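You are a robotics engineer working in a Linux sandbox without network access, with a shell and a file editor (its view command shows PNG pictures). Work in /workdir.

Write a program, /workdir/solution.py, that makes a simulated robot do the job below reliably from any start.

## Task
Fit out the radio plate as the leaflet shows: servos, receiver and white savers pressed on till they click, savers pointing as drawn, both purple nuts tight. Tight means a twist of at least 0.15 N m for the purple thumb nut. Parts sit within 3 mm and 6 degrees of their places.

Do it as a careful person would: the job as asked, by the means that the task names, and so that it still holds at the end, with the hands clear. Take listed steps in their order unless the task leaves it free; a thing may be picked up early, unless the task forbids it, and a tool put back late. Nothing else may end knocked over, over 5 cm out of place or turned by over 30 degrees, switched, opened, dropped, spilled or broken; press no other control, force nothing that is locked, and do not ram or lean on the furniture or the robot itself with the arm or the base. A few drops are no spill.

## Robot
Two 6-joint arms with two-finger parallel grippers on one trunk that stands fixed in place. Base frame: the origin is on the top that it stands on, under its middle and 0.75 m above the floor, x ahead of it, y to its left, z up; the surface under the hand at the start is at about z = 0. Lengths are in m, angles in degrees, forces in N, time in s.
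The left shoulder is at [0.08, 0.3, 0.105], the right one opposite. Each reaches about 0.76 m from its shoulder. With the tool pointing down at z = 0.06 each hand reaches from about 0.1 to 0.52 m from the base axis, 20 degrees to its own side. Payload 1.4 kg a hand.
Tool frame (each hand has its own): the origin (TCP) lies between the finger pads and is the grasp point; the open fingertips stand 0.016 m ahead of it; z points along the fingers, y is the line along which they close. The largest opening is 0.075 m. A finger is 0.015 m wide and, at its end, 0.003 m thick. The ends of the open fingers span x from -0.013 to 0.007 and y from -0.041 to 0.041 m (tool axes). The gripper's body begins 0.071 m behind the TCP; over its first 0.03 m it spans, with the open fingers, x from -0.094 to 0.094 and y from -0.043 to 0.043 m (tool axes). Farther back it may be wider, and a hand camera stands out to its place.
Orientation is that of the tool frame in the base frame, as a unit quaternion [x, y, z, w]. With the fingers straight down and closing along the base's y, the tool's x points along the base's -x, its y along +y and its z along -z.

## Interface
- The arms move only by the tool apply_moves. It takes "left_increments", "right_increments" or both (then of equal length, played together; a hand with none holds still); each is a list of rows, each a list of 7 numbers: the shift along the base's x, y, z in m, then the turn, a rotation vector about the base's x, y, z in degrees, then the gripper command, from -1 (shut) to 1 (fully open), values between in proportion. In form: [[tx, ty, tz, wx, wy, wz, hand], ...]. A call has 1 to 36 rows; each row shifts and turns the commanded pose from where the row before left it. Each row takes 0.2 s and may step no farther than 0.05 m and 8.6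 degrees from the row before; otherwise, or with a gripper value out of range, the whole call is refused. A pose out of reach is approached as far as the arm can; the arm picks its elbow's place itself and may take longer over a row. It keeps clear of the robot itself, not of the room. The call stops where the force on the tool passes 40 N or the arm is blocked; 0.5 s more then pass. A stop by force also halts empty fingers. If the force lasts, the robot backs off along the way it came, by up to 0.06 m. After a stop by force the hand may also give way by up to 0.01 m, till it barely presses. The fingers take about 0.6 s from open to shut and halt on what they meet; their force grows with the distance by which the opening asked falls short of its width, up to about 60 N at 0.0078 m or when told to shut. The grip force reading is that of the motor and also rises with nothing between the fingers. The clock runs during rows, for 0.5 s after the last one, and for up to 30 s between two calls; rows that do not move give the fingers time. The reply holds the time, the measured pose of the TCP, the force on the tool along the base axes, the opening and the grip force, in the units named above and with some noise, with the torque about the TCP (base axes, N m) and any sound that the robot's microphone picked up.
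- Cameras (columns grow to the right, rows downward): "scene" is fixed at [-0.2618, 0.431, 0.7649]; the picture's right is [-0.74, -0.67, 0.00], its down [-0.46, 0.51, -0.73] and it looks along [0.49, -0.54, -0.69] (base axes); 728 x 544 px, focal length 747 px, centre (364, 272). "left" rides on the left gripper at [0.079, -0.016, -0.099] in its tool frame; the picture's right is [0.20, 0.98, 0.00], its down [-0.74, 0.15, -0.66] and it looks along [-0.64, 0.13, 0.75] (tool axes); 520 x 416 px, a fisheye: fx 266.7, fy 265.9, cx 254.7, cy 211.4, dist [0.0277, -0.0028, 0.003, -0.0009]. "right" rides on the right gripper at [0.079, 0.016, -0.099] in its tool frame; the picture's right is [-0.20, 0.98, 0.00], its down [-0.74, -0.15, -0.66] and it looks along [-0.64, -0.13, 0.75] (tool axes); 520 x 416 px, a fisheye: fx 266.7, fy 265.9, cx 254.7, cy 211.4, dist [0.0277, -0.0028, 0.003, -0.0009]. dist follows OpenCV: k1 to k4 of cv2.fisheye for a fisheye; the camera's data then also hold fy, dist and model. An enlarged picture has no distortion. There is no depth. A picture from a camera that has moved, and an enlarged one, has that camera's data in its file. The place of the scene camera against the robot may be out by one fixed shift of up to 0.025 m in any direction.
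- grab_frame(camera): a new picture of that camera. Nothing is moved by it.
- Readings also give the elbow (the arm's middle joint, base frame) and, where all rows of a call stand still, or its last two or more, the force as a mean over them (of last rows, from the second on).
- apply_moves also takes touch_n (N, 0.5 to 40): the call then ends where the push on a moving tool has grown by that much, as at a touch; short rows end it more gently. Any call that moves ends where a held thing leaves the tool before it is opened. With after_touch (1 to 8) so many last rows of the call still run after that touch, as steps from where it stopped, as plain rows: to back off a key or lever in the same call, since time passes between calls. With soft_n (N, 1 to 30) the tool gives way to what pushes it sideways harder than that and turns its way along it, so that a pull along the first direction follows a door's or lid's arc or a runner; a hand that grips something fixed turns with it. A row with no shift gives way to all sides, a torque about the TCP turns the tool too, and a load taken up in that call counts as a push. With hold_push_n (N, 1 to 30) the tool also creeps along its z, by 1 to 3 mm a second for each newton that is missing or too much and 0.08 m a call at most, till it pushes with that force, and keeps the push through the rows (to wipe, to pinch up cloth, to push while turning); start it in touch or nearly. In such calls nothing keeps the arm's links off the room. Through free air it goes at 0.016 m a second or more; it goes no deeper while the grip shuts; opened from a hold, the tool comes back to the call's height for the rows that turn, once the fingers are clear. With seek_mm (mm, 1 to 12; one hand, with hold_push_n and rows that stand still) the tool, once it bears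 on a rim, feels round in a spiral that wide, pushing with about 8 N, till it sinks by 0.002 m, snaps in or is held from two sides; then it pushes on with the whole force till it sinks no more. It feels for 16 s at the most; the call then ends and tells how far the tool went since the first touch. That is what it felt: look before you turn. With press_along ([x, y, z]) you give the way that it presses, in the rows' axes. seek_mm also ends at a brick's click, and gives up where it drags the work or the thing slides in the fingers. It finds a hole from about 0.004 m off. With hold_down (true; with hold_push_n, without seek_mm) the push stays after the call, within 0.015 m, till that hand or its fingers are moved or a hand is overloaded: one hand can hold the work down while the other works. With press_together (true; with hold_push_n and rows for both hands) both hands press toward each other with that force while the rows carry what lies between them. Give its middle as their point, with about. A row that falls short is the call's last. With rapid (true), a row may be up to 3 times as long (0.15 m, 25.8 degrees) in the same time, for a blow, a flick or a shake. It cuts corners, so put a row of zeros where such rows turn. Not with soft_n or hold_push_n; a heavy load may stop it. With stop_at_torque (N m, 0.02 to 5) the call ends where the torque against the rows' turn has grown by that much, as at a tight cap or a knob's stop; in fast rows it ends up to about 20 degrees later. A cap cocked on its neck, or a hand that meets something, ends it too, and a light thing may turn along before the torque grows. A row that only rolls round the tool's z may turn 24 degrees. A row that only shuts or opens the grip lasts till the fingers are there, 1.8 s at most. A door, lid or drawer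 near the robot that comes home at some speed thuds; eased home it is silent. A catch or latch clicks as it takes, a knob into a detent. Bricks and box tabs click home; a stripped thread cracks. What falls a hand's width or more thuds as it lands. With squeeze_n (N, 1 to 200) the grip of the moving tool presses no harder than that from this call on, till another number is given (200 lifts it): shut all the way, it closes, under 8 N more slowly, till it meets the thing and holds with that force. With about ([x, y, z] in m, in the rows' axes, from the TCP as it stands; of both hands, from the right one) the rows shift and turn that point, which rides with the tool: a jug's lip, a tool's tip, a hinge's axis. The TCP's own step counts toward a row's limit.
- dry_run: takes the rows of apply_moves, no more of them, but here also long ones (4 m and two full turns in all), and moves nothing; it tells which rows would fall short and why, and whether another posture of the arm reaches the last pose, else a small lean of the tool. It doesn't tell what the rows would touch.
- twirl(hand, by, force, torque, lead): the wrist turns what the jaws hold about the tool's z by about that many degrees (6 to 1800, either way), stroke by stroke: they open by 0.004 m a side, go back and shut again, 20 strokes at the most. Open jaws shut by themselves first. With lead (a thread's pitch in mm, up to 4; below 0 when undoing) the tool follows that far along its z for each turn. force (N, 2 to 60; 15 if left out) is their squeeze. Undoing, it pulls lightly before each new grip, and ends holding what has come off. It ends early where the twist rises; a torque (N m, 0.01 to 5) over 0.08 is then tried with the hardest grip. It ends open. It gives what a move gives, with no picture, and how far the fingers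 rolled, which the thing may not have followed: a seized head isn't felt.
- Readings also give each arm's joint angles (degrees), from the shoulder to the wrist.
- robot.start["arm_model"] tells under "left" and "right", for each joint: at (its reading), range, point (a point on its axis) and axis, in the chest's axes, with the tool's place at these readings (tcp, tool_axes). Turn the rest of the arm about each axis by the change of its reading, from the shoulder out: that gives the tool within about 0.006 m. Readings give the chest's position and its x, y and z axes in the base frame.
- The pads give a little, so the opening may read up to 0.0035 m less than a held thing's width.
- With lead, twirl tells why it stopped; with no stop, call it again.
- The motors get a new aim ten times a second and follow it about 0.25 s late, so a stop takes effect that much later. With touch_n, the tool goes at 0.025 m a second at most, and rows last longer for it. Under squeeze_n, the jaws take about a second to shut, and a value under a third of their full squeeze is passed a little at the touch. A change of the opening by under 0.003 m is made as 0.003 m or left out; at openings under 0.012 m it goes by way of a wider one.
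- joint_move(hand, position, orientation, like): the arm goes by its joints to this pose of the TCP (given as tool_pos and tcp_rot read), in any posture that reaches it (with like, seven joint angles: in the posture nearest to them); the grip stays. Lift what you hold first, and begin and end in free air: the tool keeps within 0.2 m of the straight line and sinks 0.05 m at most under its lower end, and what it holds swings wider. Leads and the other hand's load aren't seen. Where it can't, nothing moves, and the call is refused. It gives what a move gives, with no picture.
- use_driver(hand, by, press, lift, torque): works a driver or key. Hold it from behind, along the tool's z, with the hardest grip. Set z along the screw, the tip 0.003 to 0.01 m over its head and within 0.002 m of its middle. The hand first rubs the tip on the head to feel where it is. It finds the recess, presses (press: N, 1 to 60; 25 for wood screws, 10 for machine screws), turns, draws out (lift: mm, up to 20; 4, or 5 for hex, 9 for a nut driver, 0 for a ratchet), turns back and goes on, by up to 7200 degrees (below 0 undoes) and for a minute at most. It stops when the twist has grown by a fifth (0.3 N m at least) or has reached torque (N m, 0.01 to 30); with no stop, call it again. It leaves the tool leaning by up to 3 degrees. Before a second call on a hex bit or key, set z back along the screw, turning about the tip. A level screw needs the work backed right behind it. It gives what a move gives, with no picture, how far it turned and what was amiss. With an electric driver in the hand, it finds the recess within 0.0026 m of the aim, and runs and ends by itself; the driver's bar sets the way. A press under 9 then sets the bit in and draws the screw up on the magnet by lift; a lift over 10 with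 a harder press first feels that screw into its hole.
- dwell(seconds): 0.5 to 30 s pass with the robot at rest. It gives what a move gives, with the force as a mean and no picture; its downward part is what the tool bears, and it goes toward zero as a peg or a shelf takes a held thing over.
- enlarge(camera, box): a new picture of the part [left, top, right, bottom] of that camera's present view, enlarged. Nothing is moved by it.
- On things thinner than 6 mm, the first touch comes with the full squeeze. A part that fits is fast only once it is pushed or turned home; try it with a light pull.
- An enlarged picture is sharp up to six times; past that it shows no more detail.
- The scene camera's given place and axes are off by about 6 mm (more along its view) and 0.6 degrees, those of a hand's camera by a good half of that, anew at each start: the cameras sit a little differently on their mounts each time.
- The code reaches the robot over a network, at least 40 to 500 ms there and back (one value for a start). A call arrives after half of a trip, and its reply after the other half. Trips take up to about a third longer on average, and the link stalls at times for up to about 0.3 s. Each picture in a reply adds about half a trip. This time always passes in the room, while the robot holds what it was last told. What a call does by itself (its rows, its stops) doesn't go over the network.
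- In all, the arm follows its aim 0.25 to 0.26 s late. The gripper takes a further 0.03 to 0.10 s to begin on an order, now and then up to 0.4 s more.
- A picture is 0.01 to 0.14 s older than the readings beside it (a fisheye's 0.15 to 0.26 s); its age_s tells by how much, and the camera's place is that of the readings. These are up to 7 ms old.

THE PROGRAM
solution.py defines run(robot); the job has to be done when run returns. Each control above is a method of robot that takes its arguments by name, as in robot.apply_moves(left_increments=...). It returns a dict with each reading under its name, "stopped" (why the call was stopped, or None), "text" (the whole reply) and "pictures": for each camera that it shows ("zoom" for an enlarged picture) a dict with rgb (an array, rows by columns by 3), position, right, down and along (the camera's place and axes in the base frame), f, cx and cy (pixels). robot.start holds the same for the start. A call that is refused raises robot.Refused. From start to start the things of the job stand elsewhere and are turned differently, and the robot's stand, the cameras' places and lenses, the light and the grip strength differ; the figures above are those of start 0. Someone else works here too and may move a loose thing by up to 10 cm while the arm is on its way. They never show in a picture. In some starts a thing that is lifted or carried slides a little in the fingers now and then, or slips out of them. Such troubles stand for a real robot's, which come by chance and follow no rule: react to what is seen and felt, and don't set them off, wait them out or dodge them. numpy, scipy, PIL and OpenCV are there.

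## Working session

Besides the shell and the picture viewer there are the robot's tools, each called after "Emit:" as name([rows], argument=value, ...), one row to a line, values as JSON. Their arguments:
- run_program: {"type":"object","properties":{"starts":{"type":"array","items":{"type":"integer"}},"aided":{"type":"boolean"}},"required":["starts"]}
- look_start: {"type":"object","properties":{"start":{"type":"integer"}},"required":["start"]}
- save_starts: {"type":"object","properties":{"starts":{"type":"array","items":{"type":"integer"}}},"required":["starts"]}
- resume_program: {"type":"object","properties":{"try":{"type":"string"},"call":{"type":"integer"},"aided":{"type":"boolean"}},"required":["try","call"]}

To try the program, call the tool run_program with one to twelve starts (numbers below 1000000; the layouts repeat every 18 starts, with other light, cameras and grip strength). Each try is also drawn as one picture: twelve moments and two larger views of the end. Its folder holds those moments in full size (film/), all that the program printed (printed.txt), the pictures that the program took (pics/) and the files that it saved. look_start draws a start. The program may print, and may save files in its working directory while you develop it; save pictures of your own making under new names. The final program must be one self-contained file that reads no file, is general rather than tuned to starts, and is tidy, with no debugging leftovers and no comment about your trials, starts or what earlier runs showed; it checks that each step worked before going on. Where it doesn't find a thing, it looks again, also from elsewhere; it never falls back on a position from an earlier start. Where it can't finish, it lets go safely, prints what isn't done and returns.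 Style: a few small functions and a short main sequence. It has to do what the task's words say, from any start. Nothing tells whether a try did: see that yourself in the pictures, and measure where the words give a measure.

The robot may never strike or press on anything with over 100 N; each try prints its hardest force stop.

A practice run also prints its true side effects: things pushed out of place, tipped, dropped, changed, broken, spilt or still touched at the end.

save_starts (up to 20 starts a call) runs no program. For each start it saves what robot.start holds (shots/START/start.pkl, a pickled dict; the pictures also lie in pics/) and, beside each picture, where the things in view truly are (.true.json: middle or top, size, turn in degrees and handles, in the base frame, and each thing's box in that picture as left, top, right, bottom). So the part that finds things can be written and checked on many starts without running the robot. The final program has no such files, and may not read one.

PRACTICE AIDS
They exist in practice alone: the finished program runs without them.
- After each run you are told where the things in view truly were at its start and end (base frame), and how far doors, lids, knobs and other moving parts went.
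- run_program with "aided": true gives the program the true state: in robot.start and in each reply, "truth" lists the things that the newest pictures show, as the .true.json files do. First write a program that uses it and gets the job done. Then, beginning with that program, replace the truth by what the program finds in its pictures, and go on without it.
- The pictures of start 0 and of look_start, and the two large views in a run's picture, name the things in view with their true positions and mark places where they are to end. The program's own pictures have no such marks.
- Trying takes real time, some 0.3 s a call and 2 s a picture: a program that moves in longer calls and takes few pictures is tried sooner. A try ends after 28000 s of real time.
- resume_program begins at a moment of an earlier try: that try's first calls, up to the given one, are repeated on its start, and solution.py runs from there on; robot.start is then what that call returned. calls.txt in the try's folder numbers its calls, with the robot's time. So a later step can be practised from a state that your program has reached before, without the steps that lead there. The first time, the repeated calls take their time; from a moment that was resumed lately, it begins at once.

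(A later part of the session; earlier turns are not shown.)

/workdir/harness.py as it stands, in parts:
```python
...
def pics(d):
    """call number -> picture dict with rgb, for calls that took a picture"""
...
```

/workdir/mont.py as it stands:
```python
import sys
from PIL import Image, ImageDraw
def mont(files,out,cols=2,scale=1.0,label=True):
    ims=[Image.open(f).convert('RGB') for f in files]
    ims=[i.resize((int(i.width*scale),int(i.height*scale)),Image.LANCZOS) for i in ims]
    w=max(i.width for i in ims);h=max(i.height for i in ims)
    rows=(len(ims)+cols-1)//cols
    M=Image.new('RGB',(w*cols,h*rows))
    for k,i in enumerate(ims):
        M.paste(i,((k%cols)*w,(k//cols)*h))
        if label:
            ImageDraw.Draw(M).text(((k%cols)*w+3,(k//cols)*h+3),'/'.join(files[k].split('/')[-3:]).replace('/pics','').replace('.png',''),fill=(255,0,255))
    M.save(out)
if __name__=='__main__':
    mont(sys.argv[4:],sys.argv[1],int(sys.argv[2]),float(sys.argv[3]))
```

```bash
cd /workdir && python3 - <<'E'
from harness import *
from mont import mont
P=pics('runs/016_start12'); Q=pics('runs/017_start12'); R=pics('runs/017_start2')
print(sorted(Q),sorted(R))
mont([P[27]['file'],P[43]['file'],P[95]['file'],P[135]['file'],Q[96]['file'],Q[97]['file'],Q[103]['file'],Q[126]['file']],'tmp/a.png',4,0.96)
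E
```

```text
[2, 4, 6, 8, 10, 12, 14, 16, 18, 21, 30, 33, 39, 42, 47, 50, 59, 63, 69, 72, 78, 85, 87, 88, 96, 97, 99, 100, 102, 103, 106, 108, 122, 125, 126, 134, 135, 137, 138, 140, 141, 144, 146, 160] [2, 4, 6, 8, 10, 12, 14, 16, 18, 21, 25, 28, 37, 40, 45, 48, 57, 60, 72, 74, 80, 89, 91, 92, 100, 101, 103, 104, 106, 107, 110, 112, 126]
```

```bash
cd /workdir; ls; wc -l src/*
```

```text
__pycache__
build.py
core.py
dev.py
harness.py
mont.py
pics
refine.py
runs
shapes.py
shots
sol.py
solution.py
src
start0
tmp
vis.py
  125 src/a_geometry.py
  147 src/b_shapes.py
  164 src/c_vision.py
  137 src/d_arm.py
   95 src/e_room.py
  133 src/f_parts.py
  149 src/g_job.py
  950 total
```

```bash
cd /workdir; cat src/a_geometry.py src/b_shapes.py src/c_vision.py
```

```text
"""Fits out the radio plate: servos, receiver, battery, bar, thumb nuts and servo savers.

Models of the parts are matched to the edges in enlarged pictures. The plate serves to calibrate
the arms, and every part is measured in the fingers, against the plate, before it is put in.
"""
from functools import cached_property, lru_cache
from itertools import product

import cv2
import numpy as np
from scipy.ndimage import distance_transform_edt
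from scipy.spatial import ConvexHull
from scipy.spatial.transform import Rotation

MM, DEG = 0.001, np.pi / 180
X, Y, Z = np.eye(3)


class Setback(Exception):
    """A step did not work out; the part in question is looked for and tried again."""


# ---------------------------------------------------------------- poses

def turn(vector):
    return cv2.Rodrigues(np.asarray(vector, float))[0]


def pose(place=(0, 0, 0), axes=np.eye(3)):
    T = np.eye(4)
    T[:3, :3], T[:3, 3] = axes, place
    return T


def flat(x, y, yaw=0.0, z=0.0):
    return pose((x, y, z), turn(yaw * Z))


def inv(T):
    return pose(-T[:3, :3].T @ T[:3, 3], T[:3, :3].T)


def put(T, points):
    return np.asarray(points) @ T[:3, :3].T + T[:3, 3]


def gap(A, B):
    """The shift and the turn that take pose A to pose B."""
    return np.r_[B[:3, 3] - A[:3, 3], Rotation.from_matrix(B[:3, :3] @ A[:3, :3].T).as_rotvec()]


def nudge(T, step):
    return pose(T[:3, 3] + step[:3], turn(step[3:]) @ T[:3, :3])


def raised(T, height):
    return pose(T[:3, 3] + height * Z, T[:3, :3])


def turned(T, vector, about):
    return pose(about, turn(vector)) @ pose(-np.asarray(about)) @ T


def norm(vectors):
    return np.linalg.norm(vectors, axis=-1)


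def unit(vectors):
    return vectors / (norm(vectors)[..., None] + 1e-12)


def trust(shift_mm, turn_deg):
    """Information matrix of a pose that is known to within these standard deviations."""
    return np.diag(np.r_[np.ones(3) * shift_mm * MM, np.ones(3) * turn_deg * DEG] ** -2.0)


# ---------------------------------------------------------------- kinematics

ARM_BASE = {"left": np.array([0.06, 0.3, 0.105]), "right": np.array([0.06, -0.3, 0.105])}
JOINT_RANGE = np.radians([[-145, 145], [-88, 118], [22, 175], [-88, 88], [2, 178], [-118, 118]])
SHOULDER, UPPER_ARM, FOREARM, WRIST = 0.02, 0.264, np.array([0.245, 0, 0.06]), 0.074
WRIST_TO_TCP = np.array([-0.044, 0, -0.1663])
DOWN = np.diag([-1.0, 1, -1])


def linkage(side, q):
    """Pose of the tool, and a point on each joint's axis with that axis."""
    base = turn(q[0] * Z)
    upper = base @ turn(q[1] * Y)
    fore = upper @ turn((q[2] - np.pi / 2) * Y)
    wrist = fore @ turn((q[3] - np.pi / 2) * Y)
    hand = wrist @ turn((np.pi / 2 - q[4]) * X) @ turn(-q[5] * Z)
    points = np.cumsum([ARM_BASE[side], SHOULDER * base[:, 0], UPPER_ARM * upper[:, 2], fore @ FOREARM,
                        -WRIST * wrist[:, 2], np.zeros(3)], axis=0)
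    axes = np.array([Z, base[:, 1], base[:, 1], base[:, 1], -wrist[:, 0], -hand[:, 2]])
    return pose(points[5] + hand @ WRIST_TO_TCP, hand @ DOWN), points, axes


def tool_at(side, q):
    return linkage(side, q)[0]


def jacobian(side, q):
    T, points, axes = linkage(side, q)
    return np.vstack([np.cross(axes, T[:3, 3] - points).T, axes.T])


def joints_for(side, T):
    """Joint angles for a tool pose; out of reach, the elbow comes out straight and so out of range."""
    hand = T[:3, :3] @ DOWN
    centre = T[:3, 3] - hand @ WRIST_TO_TCP - ARM_BASE[side]
    swing = np.arctan2(centre[1], centre[0])
    M = turn(-swing * Z) @ hand
    pitch = np.arctan2(M[0, 2], M[2, 2])
    out = np.hypot(centre[0], centre[1]) - SHOULDER + WRIST * np.sin(pitch)
    up = centre[2] + WRIST * np.cos(pitch)
    a, b, d = UPPER_ARM, np.hypot(FOREARM[0], FOREARM[2]), np.hypot(out, up)
    at_shoulder, at_elbow, sideways = np.arccos(np.clip(
        [(a * a + d * d - b * b) / (2 * a * d), (a * a + b * b - d * d) / (2 * a * b), -M[1, 2]], -1, 1))
    shoulder = np.arctan2(out, up) - at_shoulder
    elbow = np.pi - at_elbow + np.arctan2(FOREARM[2], FOREARM[0])
    return np.array([swing, shoulder, elbow, pitch + np.pi - shoulder - elbow, sideways,
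                     -np.arctan2(M[1, 0], M[1, 1])])


# ---------------------------------------------------------------- models (sizes in mm)

def rectangle(x, y, half_x, half_y):
    return np.array([x, y]) + np.array([[-1, -1], [1, -1], [1, 1], [-1, 1]]) * [half_x, half_y]


def circle(x, y, radius, count=48, start=0.0, end=None):
    a = np.linspace(start, 2 * np.pi if end is None else end, count, endpoint=end is not None)
    return np.c_[x + radius * np.cos(a), y + radius * np.sin(a)]


class Shape:
    """Convex solids, and points along their edges, each with its direction and its two faces' normals."""

    def __init__(self, spacing):
        self.spacing, self.axes = spacing, np.eye(3)
        self.corners, self.planes, self.edges = [], [], np.zeros((0, 14))

    def line(self, a, b, face, other_face, crease, weight):
        length = norm(np.subtract(b, a))
        count = max(1, int(np.ceil(length / self.spacing - 0.3)))
        points = np.linspace(a, b, 2 * count + 1)[1::2] @ self.axes.T * MM
        rest = np.r_[(np.array([np.subtract(b, a) / length, face, other_face]) @ self.axes.T).ravel(),
                     crease, weight * min(1, length / count / self.spacing)]
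        self.edges = np.vstack([self.edges, np.c_[points, np.tile(rest, (count, 1))]])

    def rim(self, outline, z, weight, up=1, out=1):
        for a, b in zip(outline, np.roll(outline, -1, 0)) if weight else ():
            along = unit(b - a)
            self.line([*a, z], [*b, z], up * Z, [out * along[1], -out * along[0], 0], True, weight)

    def loft(self, low, high, weight, creases=True):
        """The solid between two outlines in space, with the edges that join them."""
        faces = unit(np.cross(np.roll(high, -1, 0) - low, high - np.roll(low, -1, 0)))
        faces *= np.sign(faces[0] @ (low[0] - low.mean(0)))
        for a, b, face, other in zip(low, high, faces, np.roll(faces, 1, 0)):
            self.line(a, b, face, other, creases and face @ other < 0.5, weight)
        every = max(1, len(low) // 16)
        self.corners.append(np.vstack([low[::every], high[::every]]) @ self.axes.T * MM)
        self.planes.append(np.unique(ConvexHull(self.corners[-1]).equations.round(7), axis=0))
        return faces

    def prism(self, outline, bottom, top, top_weight=1.0, foot_weight=1.0, side_weight=1.0):
        self.rim(outline, top, top_weight)
        self.rim(outline, bottom, foot_weight, up=-1)
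        self.loft(*(np.c_[outline, np.full(len(outline), z)] for z in (bottom, top)), side_weight)
        return self

    @property
    def hull(self):
        return np.vstack(self.corners)

    @property
    def middle(self):
        return (self.hull.min(0) + self.hull.max(0)) / 2


DECK, STUD_TOP = 39.5, 90.0


def plate_shape():
    shape = Shape(2.5)
    shape.prism(rectangle(0, 0, 100, 47.8), 0, 7.8, 0.5, 0.3, 0.3)
    shape.prism(rectangle(0, 0, 96, 44), DECK - 2.5, DECK, 1, 0, 0)
    for x in (-74, -30):
        shape.rim(rectangle(x, 0, 10.3, 20.35), DECK, 0.7, out=-1)
    for x, half_x, half_y, top in ((14, 16.4, 21.45, 47.2), (66, 18.1, 29.6, 50.3)):
        shape.prism(rectangle(x, 0, half_x, half_y), DECK, top, 1.5, 1.5, 1.5)
        shape.rim(rectangle(x, 0, half_x - 2.9, half_y - 2.9), top, 0.5, out=-1)
    for y in (-35, 35):
        shape.prism(circle(66, y, 2.5, 24), DECK, STUD_TOP - 2, 0, 0)
    return shape


def servo_shape():
    shape = Shape(1.0).prism(rectangle(0, 0, 10, 20), 0, 37.7)
    for y in (-23, 23):
        shape.prism(rectangle(0, y, 9.75, 4), 25.9, 28.3)
    shape.prism(circle(0, -10, 6.7), 37.7, 39.9, 0.7, 0, 0.7)
    shape.prism(circle(0, -10, 2.7, 24), 39.9, 43.8, 2, 1, 2)
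    shape.rim(rectangle(0, 10.65, 9.9, 6.25), 37.7, 1.5)
    return shape


def receiver_shape():
    shape = Shape(1.0).prism(rectangle(0, 0, 12.9, 17.9), 0, 16.7)
    shape.rim(rectangle(0, 10.9, 10.2, 4.2), 16.7, 2)
    return shape


def battery_shape():
    shape = Shape(1.2)
    shape.axes = turn(np.pi / 2 * X)
    corners = [circle(x, z, 6.9, 8, k * np.pi / 2, (k + 1) * np.pi / 2)
               for k, (x, z) in enumerate(np.roll(rectangle(0, 14.4, 7.5, 7.5), 2, 0))]
    return shape.prism(np.vstack(corners), -26, 26)


def bar_shape():
    shape = Shape(1.2).prism(rectangle(0, 0, 8.5, 43.7), 0, 7.5)
    for y in (-35, 35):
        shape.rim(circle(0, y, 2.75, 24), 7.5, 3, out=-1)
        shape.rim(circle(0, y, 2.75, 24), 0, 3, up=-1, out=-1)
    return shape


def nut_shape():
    shape = Shape(0.8).prism(circle(0, 0, 11.9), 5, 15).prism(circle(0, 0, 6.5), 0, 5, 0)
    shape.rim(circle(0, 0, 2.65, 24), 15, 3, out=-1)
    shape.rim(circle(0, 0, 2.65, 24), 0, 3, up=-1, out=-1)
    return shape


def saver_shape():
    shape = Shape(0.7).prism(circle(0, 0, 7.5), 0, 12)
    shape.prism(np.vstack([circle(0, -20.85, 3, 9, np.pi, 2 * np.pi), [[4.5, -5], [-4.5, -5]]]), 0, 3.45)
    shape.rim(circle(0, 0, 2.3, 24), 12, 2, out=-1)
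    for y in (-12.9, -16.9, -20.85):
        shape.rim(circle(0, y, 0.85, 8), 3.45, 2, out=-1)
    return shape


FINGERTIP = 16 * MM
FINGER_SECTIONS = ((16, 5.2, -7, 0.1, 2.9), (-10.9, 5.3, -26.8, 0.1, 7.6), (-40, 5.6, -57.5, 3.1, 19.5),
                   (-71, 6, -90, 3.1, 28))  # z, front, back, inner and outer face


def finger_sections(opening, sign):
    return [np.array([[x, sign * (opening / MM / 2 + y), z]
                      for x, y in ((front, inner), (front, outer), (back, outer), (back, inner))])
            for z, front, back, inner, outer in FINGER_SECTIONS]


def fingers_shape(opening):
    shape = Shape(1.0)
    for sign in (1, -1):
        tip, middle, root, _ = finger_sections(opening, sign)
        faces = shape.loft(tip, middle, 1, creases=False)
        shape.loft(middle, root, 0.7, creases=False)
        for a, b, face in zip(tip, np.roll(tip, -1, 0), faces):
            shape.line(a, b, face, Z, False, 3)
    return shape


PLATE = plate_shape()


# ---------------------------------------------------------------- matching models to pictures

def given_pose(picture):
    u, _, v = np.linalg.svd(np.c_[picture["right"], picture["down"], picture["along"]])
    return pose(picture["position"], u @ v)


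class View:
    """A picture with its lens and the camera's pose."""

    def __init__(self, picture, camera_pose):
        self.rgb, self.pose = picture["rgb"], camera_pose
        self.focal = np.array([picture["f"], picture.get("fy", picture["f"])])
        self.centre = np.array([picture["cx"], picture["cy"]])
        self.size = np.array(self.rgb.shape[1::-1])
        self.fisheye = np.r_[picture["dist"][::-1], 1] if picture.get("model") == "fisheye" else None
        self.edge_maps = {}

    @cached_property
    def tones(self):
        """Lightness, redness and blueness."""
        root = np.sqrt(cv2.GaussianBlur(self.rgb.astype(np.float32), (0, 0), 0.9) + 6)
        red, green, blue, light = *root.transpose(2, 0, 1), root.mean(2)
        return np.dstack([light, 18 * (red - green) / light, 18 * (blue - (red + green) / 2) / light])

    @property
    def eye(self):
        return self.pose[:3, 3]

    def pixels(self, points):
        local = (np.asarray(points) - self.eye) @ self.pose[:3, :3]
        if self.fisheye is None:
            return local[..., :2] / np.maximum(local[..., 2:], 1e-6) * self.focal + self.centre
        angle = np.arctan2(norm(local[..., :2]), local[..., 2])[..., None]
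        return unit(local[..., :2]) * angle * np.polyval(self.fisheye, angle ** 2) * self.focal + self.centre

    def ray(self, pixel):
        off = (np.asarray(pixel) - self.centre) / self.focal
        if self.fisheye is None:
            return self.pose[:3, :3] @ unit(np.r_[off, 1])
        angle = norm(off)
        for _ in range(5):
            angle = norm(off) / np.polyval(self.fisheye, angle ** 2)
        return self.pose[:3, :3] @ np.r_[unit(off) * np.sin(angle), np.cos(angle)]

    def on_level(self, pixel, z):
        ray = self.ray(pixel)
        return self.eye + ray / max(ray[2] / (z - self.eye[2]), 0.1)

    def inside(self, pixels):
        return np.all((pixels > 3) & (pixels < self.size - 4), axis=-1)

    def edge_map(self, scale):
        """For twelve directions, how clearly an edge runs across each, at a coarser scale."""
        if scale not in self.edge_maps:
            small = cv2.resize(cv2.GaussianBlur(self.tones, (0, 0), 0.5 * scale), None, fx=1 / scale, fy=1 / scale,
                               interpolation=cv2.INTER_AREA)
            gx, gy = cv2.Sobel(small, -1, 1, 0) / 8, cv2.Sobel(small, -1, 0, 1) / 8
            maps = np.array([norm(gx * np.cos(a) + gy * np.sin(a)) for a in np.arange(12) * np.pi / 12], np.float32)
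            maps = np.maximum(maps - 0.7 * np.roll(maps, 6, 0), 0)
            self.edge_maps[scale] = maps / (maps + 0.6)
        return self.edge_maps[scale]


def hidden(points, eye, shape):
    """Which points the shape's solids hide from the eye, all in the shape's frame."""
    result = np.zeros(len(points), bool)
    for planes in shape.planes:
        rate = (eye - points) @ planes[:, :3].T + 1e-12
        crossing = -(points @ planes[:, :3].T + planes[:, 3]) / rate
        result |= np.where(rate < 0, crossing, 0).max(1).clip(0) < np.where(rate > 0, crossing, 1).min(1).clip(None, 1)
    return result


def visible_edges(shape, T, view, screens=()):
    """Points on the edges that show: their places, pixels, directions in the picture, and weights."""
    eye, edges = put(inv(T), view.eye), shape.edges
    facing = [((eye - edges[:, :3]) * edges[:, k:k + 3]).sum(1) > 0 for k in (6, 9)]
    outline = facing[0] != facing[1]
    weights = edges[:, 13] * np.where(outline, 1, 0.5 * (facing[0] & facing[1]) * edges[:, 12])
    edges, weights = edges[weights > 0], weights[weights > 0]
    points = put(T, edges[:, :3])
    pixels = view.pixels(points)
    keep = view.inside(pixels) & ~hidden(edges[:, :3] + (edges[:, 6:9] + edges[:, 9:12]) * 0.25 * MM, eye, shape)
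    for screen, screen_pose in screens:
        keep &= ~hidden(put(inv(screen_pose), points), put(inv(screen_pose), view.eye), screen)
    along = unit(view.pixels(points + 1e-4 * edges[:, 3:6] @ T[:3, :3].T) - pixels)
    return points[keep], pixels[keep], along[keep], weights[keep]


def nearest_edges(view, pixels, along, spread):
    """How far across each expected edge the picture's edge lies, and how clear that is."""
    reach = int(2.5 * spread) + 3
    steps = np.arange(-reach, reach + 1.0)
    line = pixels[:, None] + steps[:, None] * (along[:, None, ::-1] * [-1, 1])
    profile = sum(cv2.remap(view.tones, (line + k * along[:, None]).astype(np.float32), None, cv2.INTER_LINEAR,
                            borderMode=cv2.BORDER_REPLICATE) for k in (-1.5, 0, 1.5)) / 3
    slope = norm(profile[:, 2:] - profile[:, :-2]) / 2
    before, here, after = slope[:, :-2], slope[:, 1:-1], slope[:, 2:]
    clear = np.where((here >= before) & (here > after), here ** 2 / (here ** 2 + 0.13), 0)
    offsets = steps[2:-2] + np.clip(0.5 * (before - after) / np.minimum(before - 2 * here + after, -1e-6), -0.5, 0.5)
    best = np.arange(len(pixels)), (clear * np.exp(-0.5 * (steps[2:-2] / spread) ** 2)).argmax(1)
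    return offsets[best], clear[best]


class Match:
    """A model's pose, drawn to the edges of pictures from `start`; `prior` tells how well `expected` is known."""

    def __init__(self, sightings, start, prior, expected=None, screens=(), spreads=(7, 4.5, 3, 2, 1.4, 1.2, 1.2)):
        self.pose, self.score, self.support, self.info = start, 0.0, 0.0, prior
        for spread in spreads:
            rows = [self.compare(shape, view, screens, spread) for shape, view in sightings]
            slopes, offsets, clear, weights = (np.concatenate(column) for column in zip(*rows))
            if weights.sum() < 8:
                self.score = 0.0
                return
            pull, step = prior @ gap(self.pose, start if expected is None else expected), np.zeros(6)
            for _ in range(5):
                w = weights * clear / (1 + ((offsets - slopes @ step) / (0.6 * spread)) ** 2) ** 2 / (1.5 * spread) ** 2
                self.info = slopes.T @ (slopes * w[:, None]) + prior
                step = np.linalg.solve(self.info, slopes.T @ (w * offsets) + pull)
            self.pose, self.support = nudge(self.pose, step), weights.sum()
            self.score = (weights * clear * np.exp(-0.5 * (offsets - slopes @ step) ** 2)).sum() / self.support

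    def compare(self, shape, view, screens, spread):
        points, pixels, along, weights = visible_edges(shape, self.pose, view, screens)
        if not len(points):
            return np.zeros((0, 6)), weights, weights, weights
        across = along[:, ::-1] * [-1, 1]
        slopes = np.stack([((view.pixels(points + 1e-5 * axis) - pixels) * across).sum(1) / 1e-5 for axis in (X, Y, Z)], 1)
        offsets, clear = nearest_edges(view, pixels, along, spread)
        return np.c_[slopes, np.cross(points - self.pose[:3, 3], slopes)], offsets, clear, weights


def slide(shape, T, view, reach, scale, screens=()):
    """Slides the model's edges over the picture: the best overlap, and the pixel where its middle then lies."""
    _, pixels, along, weights = visible_edges(shape, T, view, screens)
    middle, maps, r = view.pixels(put(T, shape.middle)), view.edge_map(scale), int(reach / scale) + 1
    if weights.sum() < 8:
        return 0.0, middle
    directions = np.round(np.arctan2(along[:, 0], -along[:, 1]) / np.pi * 12).astype(int) % 12
    cells, index = np.unique(np.c_[directions, ((pixels + 0.5) / scale).astype(int)], axis=0, return_inverse=True)
    total = np.zeros((2 * r + 1, 2 * r + 1), np.float32)
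    for (direction, x, y), weight in zip(cells, np.bincount(index.ravel(), weights)):
        window = maps[direction, max(0, y - r):y + r + 1, max(0, x - r):x + r + 1]
        total[max(0, r - y):, max(0, r - x):][:window.shape[0], :window.shape[1]] += weight * window
    y, x = np.unravel_index(total.argmax(), total.shape)
    return total[y, x] / (weights.sum() + 10), middle + (np.array([x, y]) - r) * scale


def recognise(shape, guesses, view, reach, prior, screens=(), finalists=4):
    """The best match among guessed poses, each of which may be off sideways by `reach` metres."""
    pixels_per_metre = view.focal[0] / norm(put(guesses[0], shape.middle) - view.eye)
    scale = int(np.clip(pixels_per_metre * np.ptp(shape.hull, axis=0).max() / 45, 1, 6))
    ranked = []
    for T in guesses:
        overlap, pixel = slide(shape, T, view, reach * pixels_per_metre, scale, screens)
        middle = put(T, shape.middle)
        ranked.append((overlap, pose(view.on_level(pixel, middle[2]) - middle) @ T))
    ranked.sort(key=lambda entry: -entry[0])
    return max((Match([(shape, view)], T, prior, screens=screens) for _, T in ranked[:finalists]),
               key=lambda match: match.score)
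```

```bash
cd /workdir; cat src/d_arm.py src/e_room.py src/f_parts.py
```

```text
# ---------------------------------------------------------------- one arm with its camera

FULL_OPENING = 0.075
JOINT_PLAY = np.radians([[-0.42, -0.95, -1.2, -0.5, -0.6, -0.62], [0.42, 0.65, 0.7, 0.7, 0.6, 0.62]])
GIVE = 4.0


def between(a, b, step):
    """Evenly spaced joint angles from a (left out) to b."""
    return list(np.linspace(a, b, int(np.abs(b - a).max() / step) + 2)[1:])


class Arm:
    """Works in true poses: the joints' offsets are allowed for, and so is their friction."""

    def __init__(self, robot, side):
        self.robot, self.side, self.reply = robot, side, robot.start
        self.offsets, self.opening, self.heard = np.zeros(6), FULL_OPENING, ""
        self.aim = self.read_pose = self.pose_in(robot.start)
        self.lens = robot.start["pictures"][side]
        self.given_mount = self.mount = inv(self.read_pose) @ given_pose(self.lens)

    def pose_in(self, reply):
        return pose(reply[self.side + "_tool_pos"], Rotation.from_quat(reply[self.side + "_tcp_rot"]).as_matrix())

    def call(self, control, **arguments):
        self.reply = getattr(self.robot, control)(**arguments)
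        self.read_pose = self.pose_in(self.reply)
        return self.reply

    @property
    def joints(self):
        return joints_for(self.side, self.read_pose) + self.offsets

    @property
    def tool(self):
        return tool_at(self.side, self.joints)

    @property
    def width(self):
        return self.reply[self.side + "_width"]

    @property
    def fingers(self):
        return fingers_shape(self.width), self.tool

    def reaches(self, T, margin=4 * DEG):
        """Joint angles for a tool pose, or None."""
        q = joints_for(self.side, T)
        read = q - self.offsets
        return q if np.all((read > JOINT_RANGE[:, 0] + margin) & (read < JOINT_RANGE[:, 1] - margin)) else None

    def play(self, rows, **options):
        grip = 2 * self.opening / FULL_OPENING - 1
        return self.call("apply_moves", **{self.side + "_increments": [[*row, grip] for row in rows]}, **options)

    def send(self, commands, **options):
        """Plays joint commands; tells whether all of them ran."""
        rows = []
        for q in commands:
            step = gap(self.aim, tool_at(self.side, q - self.offsets))
            count = int(max(norm(step[:3]) / 0.045, norm(step[3:]) / (8 * DEG))) + 1
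            rows += [np.r_[step[:3], step[3:] / DEG] / count] * count
            self.aim = nudge(self.aim, step)
        for first in range(0, len(rows), 36):
            if self.play(rows[first:first + 36], **options)["stopped"]:
                self.aim = self.read_pose
                return False
        return True

    def follow(self, path, **options):
        """Moves through true joint angles. A joint first gives a little, then slips, so its command leads it."""
        q = self.joints
        lead = joints_for(self.side, self.aim) + self.offsets - q
        low, high = np.minimum(JOINT_PLAY[0], lead), np.maximum(JOINT_PLAY[1], lead)
        commands = []
        for step in np.diff([q, *path], axis=0):
            if np.abs(step).max() > DEG:
                low, high = JOINT_PLAY
            q, lead = q + step, np.clip(lead + GIVE * step, low, high)
            commands.append(q + lead)
        return self.send(commands + commands[-1:] * 3, **options)

    def glide(self, T, pace=6 * MM, **options):
        """Moves the tool in a straight line."""
        start = self.tool
        step = gap(start, T)
        count = int(max(norm(step[:3]) / pace, norm(step[3:]) / (3 * DEG))) + 1
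        return self.follow([joints_for(self.side, nudge(start, step * (k + 1) / count)) for k in range(count)], **options)

    def settle(self, T, tolerance=0.7 * MM, tries=6):
        """Corrects the joints till the tool is at T."""
        for _ in range(tries):
            error = gap(self.tool, T)
            if norm(error[:3] * [1, 1, 0.5]) < tolerance and norm(error[3:]) < tolerance / 0.06:
                return True
            self.glide(T)
        return False

    def grip(self, opening, **options):
        self.opening = min(opening, FULL_OPENING)
        self.play(np.zeros((3, 6)), **options)

    def view(self, picture):
        self.read_pose = given_pose(picture) @ inv(self.given_mount)
        return View(picture, self.tool @ self.mount)

    def zoom(self, points, margin):
        """An enlarged picture of these points and `margin` metres around them."""
        whole = View(self.lens, self.tool @ self.mount)
        return self.view(enlarged(self.robot, self.side, whole, points, margin))

    def find_mount(self):
        """Finds how the camera sits on the hand from the outline of the fingers."""
        sightings = []
        for opening in (0.015, 0.042, FULL_OPENING):
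            self.grip(opening)
            shape = fingers_shape(self.width)
            tips = shape.hull[shape.hull[:, 2] > -0.02]
            picture = enlarged(self.robot, self.side, View(self.lens, self.mount), tips, 8 * MM)
            sightings.append((shape, View(picture, self.mount)))
        shape, view = sightings[0]
        guesses = [pose(self.mount[:3, 2] * depth * MM) for depth in (-10, -5, 0, 5, 10)]
        starts = [recognise(shape, [T], view, 10 * MM, trust(4, 0.3)).pose for T in guesses]
        match = max((Match(sightings, T, trust(4, 0.3), np.eye(4)) for T in starts), key=lambda match: match.score)
        self.mount = inv(match.pose) @ self.mount
        return match


def enlarged(robot, camera, whole, points, margin):
    pixels = whole.pixels(points).clip(0, whole.size - 1)
    half = np.ptp(pixels, axis=0).max() / 2 + margin * whole.focal[0] / norm(np.mean(points, axis=0) - whole.eye)
    half = np.clip(half, 42, whole.size[1] / 2 - 1)
    middle = ((pixels.min(0) + pixels.max(0)) / 2).clip(half, whole.size - 1 - half)
    return robot.enlarge(camera=camera, box=[int(v) for v in (*middle - half, *middle + half)])["pictures"]["zoom"]


# ---------------------------------------------------------------- keeping clear of things

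CELL, GRID_START, GRID_SIZE = 2 * MM, np.array([-0.3, -0.9]), np.array([560, 850])
GRID = np.dstack([*np.meshgrid(*(GRID_START[k] + CELL * np.arange(GRID_SIZE[k]) for k in (0, 1)), indexing="ij"),
                  np.zeros(GRID_SIZE)])
ROBOT_BODY = (Shape(1e3).prism(circle(0, 0, 50, 16), 0, 110).prism(circle(0, 0, 32, 16), 0, 800)
              .prism(circle(60, 300, 48, 16), 0, 150).prism(circle(60, -300, 48, 16), 0, 150))
HAND_BODY = MM * np.array([*product(np.linspace(-94, 6, 6), np.linspace(-45, 45, 5), [-71]),
                           *product((78, 100), (-30, 0, 30), (-94, -120)),
                           *((x, y, z) for x, y in circle(-44, 0, 40, 8) for z in (-120, -190))])


def cells(points):
    return tuple(((points[:, :2] - GRID_START) / CELL).round().astype(int).clip(0, GRID_SIZE - 1).T)


def disc(radius):
    return cv2.getStructuringElement(cv2.MORPH_ELLIPSE, (2 * round(radius / CELL) + 1,) * 2)


def height_map(things):
    heights = np.zeros(GRID_SIZE, np.float32)
    for top, corners in sorted(((put(T, c)[:, 2].max(), put(T, c)) for shape, T in things for c in shape.corners),
                               key=lambda entry: entry[0]):
        cv2.fillConvexPoly(heights, cv2.convexHull(np.int32(cells(corners)[::-1]).T.copy()), float(top))
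    return heights


@lru_cache
def hand_points(opening):
    points = [HAND_BODY]
    for sections in (finger_sections(opening, sign) for sign in (1, -1)):
        points += [np.linspace(a, b, 6).reshape(-1, 3) * MM for a, b in zip(sections, sections[1:])]
    return np.vstack(points)


class Obstacles:
    """Known things as a height map. What is not seen to be bare table counts as a heap that may be there."""

    def __init__(self, things, bare):
        self.known = height_map([(ROBOT_BODY, np.eye(4)), *things])
        self.near = cv2.dilate(self.known, disc(12 * MM)) + 12 * MM
        depth = distance_transform_edt(~bare, sampling=(0.3 * CELL, CELL))
        self.unseen = np.where(depth > 0, 0.03 + depth + depth ** 2 / 0.01, 0)
        self.room = distance_transform_edt(bare & (self.known == 0), sampling=CELL)

    def risk(self, side, q, points):
        """How deep the arm, with these points in the tool's frame, is in known things, and how risky it stands."""
        T, joints, axes = linkage(side, q)
        points = put(T, points)
        upper_arm = unit(joints[2] - joints[1])
        from_upper_arm = norm(points - joints[1] - np.outer(((points - joints[1]) @ upper_arm).clip(0, UPPER_ARM), upper_arm))
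        bulges = [joint + way * 0.045 * axes[1] - 0.03 * Z for joint in (joints[2], joints[4] - 0.07 * axes[4])
                  for way in (1, -1)]
        points = np.vstack([points, bulges])
        at, height = cells(points), points[:, 2]
        unseen = self.unseen[cells(np.maximum(points, [0.14, -9, -9]))]
        return (max((self.known[at] - height).max(), 0.045 - from_upper_arm.min()),
                (self.near[at] - height).clip(0).sum() / 0.2 + (unseen - height).clip(0, 0.08).sum() / 0.05)


def lifted(arm, q, height):
    """Joint angles that bring the tool up to a height, leaning it outward as far as that takes."""
    T = tool_at(arm.side, q)
    T = raised(T, max(0, height - T[2, 3]))
    for lean, pull in product(range(0, 50, 5), (0, 0.02, 0.05)):
        swing = turn(q[0] * Z)
        higher = arm.reaches(pose(T[:3, 3] - pull * swing[:, 0], turn(-lean * DEG * swing[:, 1]) @ T[:3, :3]))
        if higher is not None:
            return higher
    return q


def route(arm, goal, obstacles, points):
    """The least risky of a few ways to the goal: direct, lifted, and by way of a posture over the work."""
    start, ways = arm.joints, []
    for height in (0, 0.09, 0.13, 0.17, 0.22):
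        first, last = lifted(arm, start, height), lifted(arm, goal, height)
        ways.append([first, last])
        for swing in ((first[0] + last[0]) / 2, np.copysign(0.5, -ARM_BASE[arm.side][1])):
            hub = np.r_[swing, 0, 85 * DEG, 70 * DEG, 90 * DEG]
            ways.append([first, np.r_[hub, first[5]], np.r_[hub, last[5]], last])
            ways.append([first, np.r_[hub, (first[5] + last[5]) / 2], last])

    def path(way):
        stops = [start, *way, goal]
        return [q for a, b in zip(stops, stops[1:]) if np.abs(a - b).max() > 0.1 * DEG for q in between(a, b, 4 * DEG)]

    def cost(steps):
        depth, risk = np.array([obstacles.risk(arm.side, q, points) for q in steps]).T
        return (depth.clip(0) / MM).sum() + risk.sum() + 0.02 * len(steps)

    return min((path(way) or [goal] for way in ways), key=cost)


# ---------------------------------------------------------------- the parts and how they can be held

UPRIGHT = np.eye(4)
ON_ITS_SIDE = [pose((-way * 19 * MM, 0, 10 * MM), turn(way * np.pi / 2 * Y)) for way in (1, -1)]


class Grasp:
    """A pose of the tool in a part's frame. The fingertips straddle `point` and stay `floor` above the table."""

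    def __init__(self, rest, point, heading, tilt, width, floor):
        axes = turn(heading * DEG * Z) @ turn(tilt * DEG * Y) @ DOWN
        tip = np.r_[put(rest, np.array(point) * MM)[:2], (floor + 6 * abs(np.sin(tilt * DEG))) * MM]
        self.pose = inv(rest) @ pose(tip - axes @ [-MM, 0, FINGERTIP], axes)
        self.rest, self.tilt, self.width = rest, tilt, width * MM
        self.opening = min(self.width + 16 * MM, FULL_OPENING)


def grasps(rest, point, headings, width, floor, tilts=(0, -12, 12, -24, 24)):
    return [Grasp(rest, point, heading, tilt, width, floor) for heading in headings for tilt in tilts]


class Part:
    """`symmetry` counts the turns at which it looks the same; `entry` is how far it goes down into its place."""

    def __init__(self, name, shape, holds, symmetry, entry, rests=()):
        self.name, self.shape, self.grasps, self.symmetry = name, shape, holds, symmetry
        self.entry, self.rests = entry * MM, [UPRIGHT, *rests]
        self.pose = self.place = None

    def twins(self, T):
        return [T @ flat(0, 0, 2 * np.pi * k / self.symmetry) for k in range(self.symmetry)]

    def rest_of(self, T):
        return max(self.rests, key=lambda rest: rest[2, :3] @ T[2, :3])

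    def levelled(self, T):
        """The nearest pose in which the part lies level."""
        M = T[:3, :3] @ self.rest_of(T)[:3, :3].T
        axes = turn(np.arctan2(M[1, 0] - M[0, 1], M[0, 0] + M[1, 1]) * Z) @ self.rest_of(T)[:3, :3]
        return pose(put(T, self.shape.middle) - axes @ self.shape.middle, axes)


def servo(colour):
    holds = grasps(UPRIGHT, (0, 2, 0), (90, 270), 20, 28.5)
    for rest in ON_ITS_SIDE:
        holds += grasps(rest, (0, 0, 27.1), (0, 180), 54, 2.5, (0, -15, 15, -30, 30, -40, 40, -45, 45))
    return Part(colour + " servo", servo_shape(), holds, 1, 26, ON_ITS_SIDE)


def receiver():
    holds = grasps(UPRIGHT, (0, 0, 0), (90, 270), 26, 9.5) + grasps(UPRIGHT, (0, 0, 0), (0, 180), 36, 9.5)
    return Part("green receiver", receiver_shape(), holds, 1, 7.7)


def battery():
    return Part("orange battery", battery_shape(), grasps(UPRIGHT, (0, 0, 0), (90, 270), 29, 12.5), 2, 10.8)


def bar():
    return Part("yellow bar", bar_shape(), grasps(UPRIGHT, (0, 0, 0), (90, 270), 17.5, 1.5), 2, 21.5)


def nut():
    return Part("purple nut", nut_shape(), grasps(UPRIGHT, (0, 0, 0), range(0, 360, 30), 24, 5), 12, 13.5)


def saver():
    return Part("white saver", saver_shape(), grasps(UPRIGHT, (0, 0, 0), range(0, 360, 30), 15, 4.5), 1, 4)


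def in_plate(x, y, z):
    return pose(np.array([x, y, z]) * MM)


# ---------------------------------------------------------------- choosing grasps

REGRASP_COST = 10.0


def stance_cost(arm, T, grasp, obstacles, lift):
    """What speaks against holding the tool at T and `lift` above it; infinite if that cannot be done."""
    low = arm.reaches(T) if T[2, 2] < -0.6 else None
    high = None if low is None else arm.reaches(raised(T, lift))
    if high is None:
        return np.inf
    depth, risk = obstacles.risk(arm.side, low, hand_points(grasp.opening))
    slack = np.minimum([low, high] - JOINT_RANGE[:, 0], JOINT_RANGE[:, 1] - [low, high]).min(0)
    return np.inf if depth > 0 else risk + (1 - slack / (15 * DEG)).clip(0).sum() * 3 + (1 + T[2, 2]) * 5


def leaning(arm, T, angle):
    """The tool pose leaned about the fingertips so that the arm need not stretch as far."""
    tip = put(T, FINGERTIP * Z)
    return turned(T, angle * unit(np.cross(tip - ARM_BASE[arm.side], Z)), tip)


def free_spots(obstacles, count=7):
    """Roomy places on the table, some way apart."""
    spots = np.array(list(product(np.arange(0.16, 0.42, 0.02), np.arange(-0.5, 0.2, 0.02), [0])))
    room, chosen = obstacles.room[cells(spots)], []
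    for spot in spots[np.argsort(-room)][np.sort(-room) < -0.04]:
        if all(norm(spot - other) > 0.07 for other in chosen):
            chosen.append(spot)
    return chosen[:count]


def plan(arms, part, goal, obstacles):
    """The first move of the best way to the goal, with stops on the table to turn the part or change hands.

    Gives the arm, the grasp, the lean at picking, and where to take the part (None for the goal)."""
    holds = list(product(arms, part.grasps))
    leans = np.array([0, 5, 10]) * DEG
    picks = np.array([[stance_cost(arm, leaning(arm, part.pose @ grasp.pose, lean), grasp, obstacles, 0.03) + lean / DEG * 2
                       if grasp.rest is part.rest_of(part.pose) else np.inf for lean in leans] for arm, grasp in holds])
    endings = np.array([min(stance_cost(arm, T @ grasp.pose, grasp, obstacles, part.entry + 0.015) for T in part.twins(goal))
                        if grasp.rest is UPRIGHT and grasp.tilt == 0 else np.inf for arm, grasp in holds])
    onward, stops = endings, [None] * len(holds)
    if (picks.min(1) + endings).min() > REGRASP_COST:
        rests = [UPRIGHT] + [rest for rest in part.rests[1:] if rest is part.rest_of(part.pose)]
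        places = [flat(*spot[:2], yaw * DEG) @ rest for spot in free_spots(obstacles) for rest in rests
                  for yaw in range(0, 360 // part.symmetry, 15)]
        there = np.array([[stance_cost(arm, T @ grasp.pose, grasp, obstacles, 0.03) for arm, grasp in holds] for T in places])
        made_for = np.array([[grasp.rest is part.rest_of(T) for _, grasp in holds] for T in places])
        for _ in range(3 if places else 0):
            by_stop = there + np.where(made_for, there + onward, np.inf).min(1)[:, None] + REGRASP_COST
            onward = np.minimum(endings, by_stop.min(0))
            stops = [None if end <= cost else places[k] for end, cost, k in zip(endings, by_stop.min(0), by_stop.argmin(0))]
    best = np.argmin(picks.min(1) + onward)
    if not np.isfinite(picks[best].min() + onward[best]):
        raise Setback("no way to take it to its place")
    return *holds[best], leans[picks[best].argmin()], stops[best]
```

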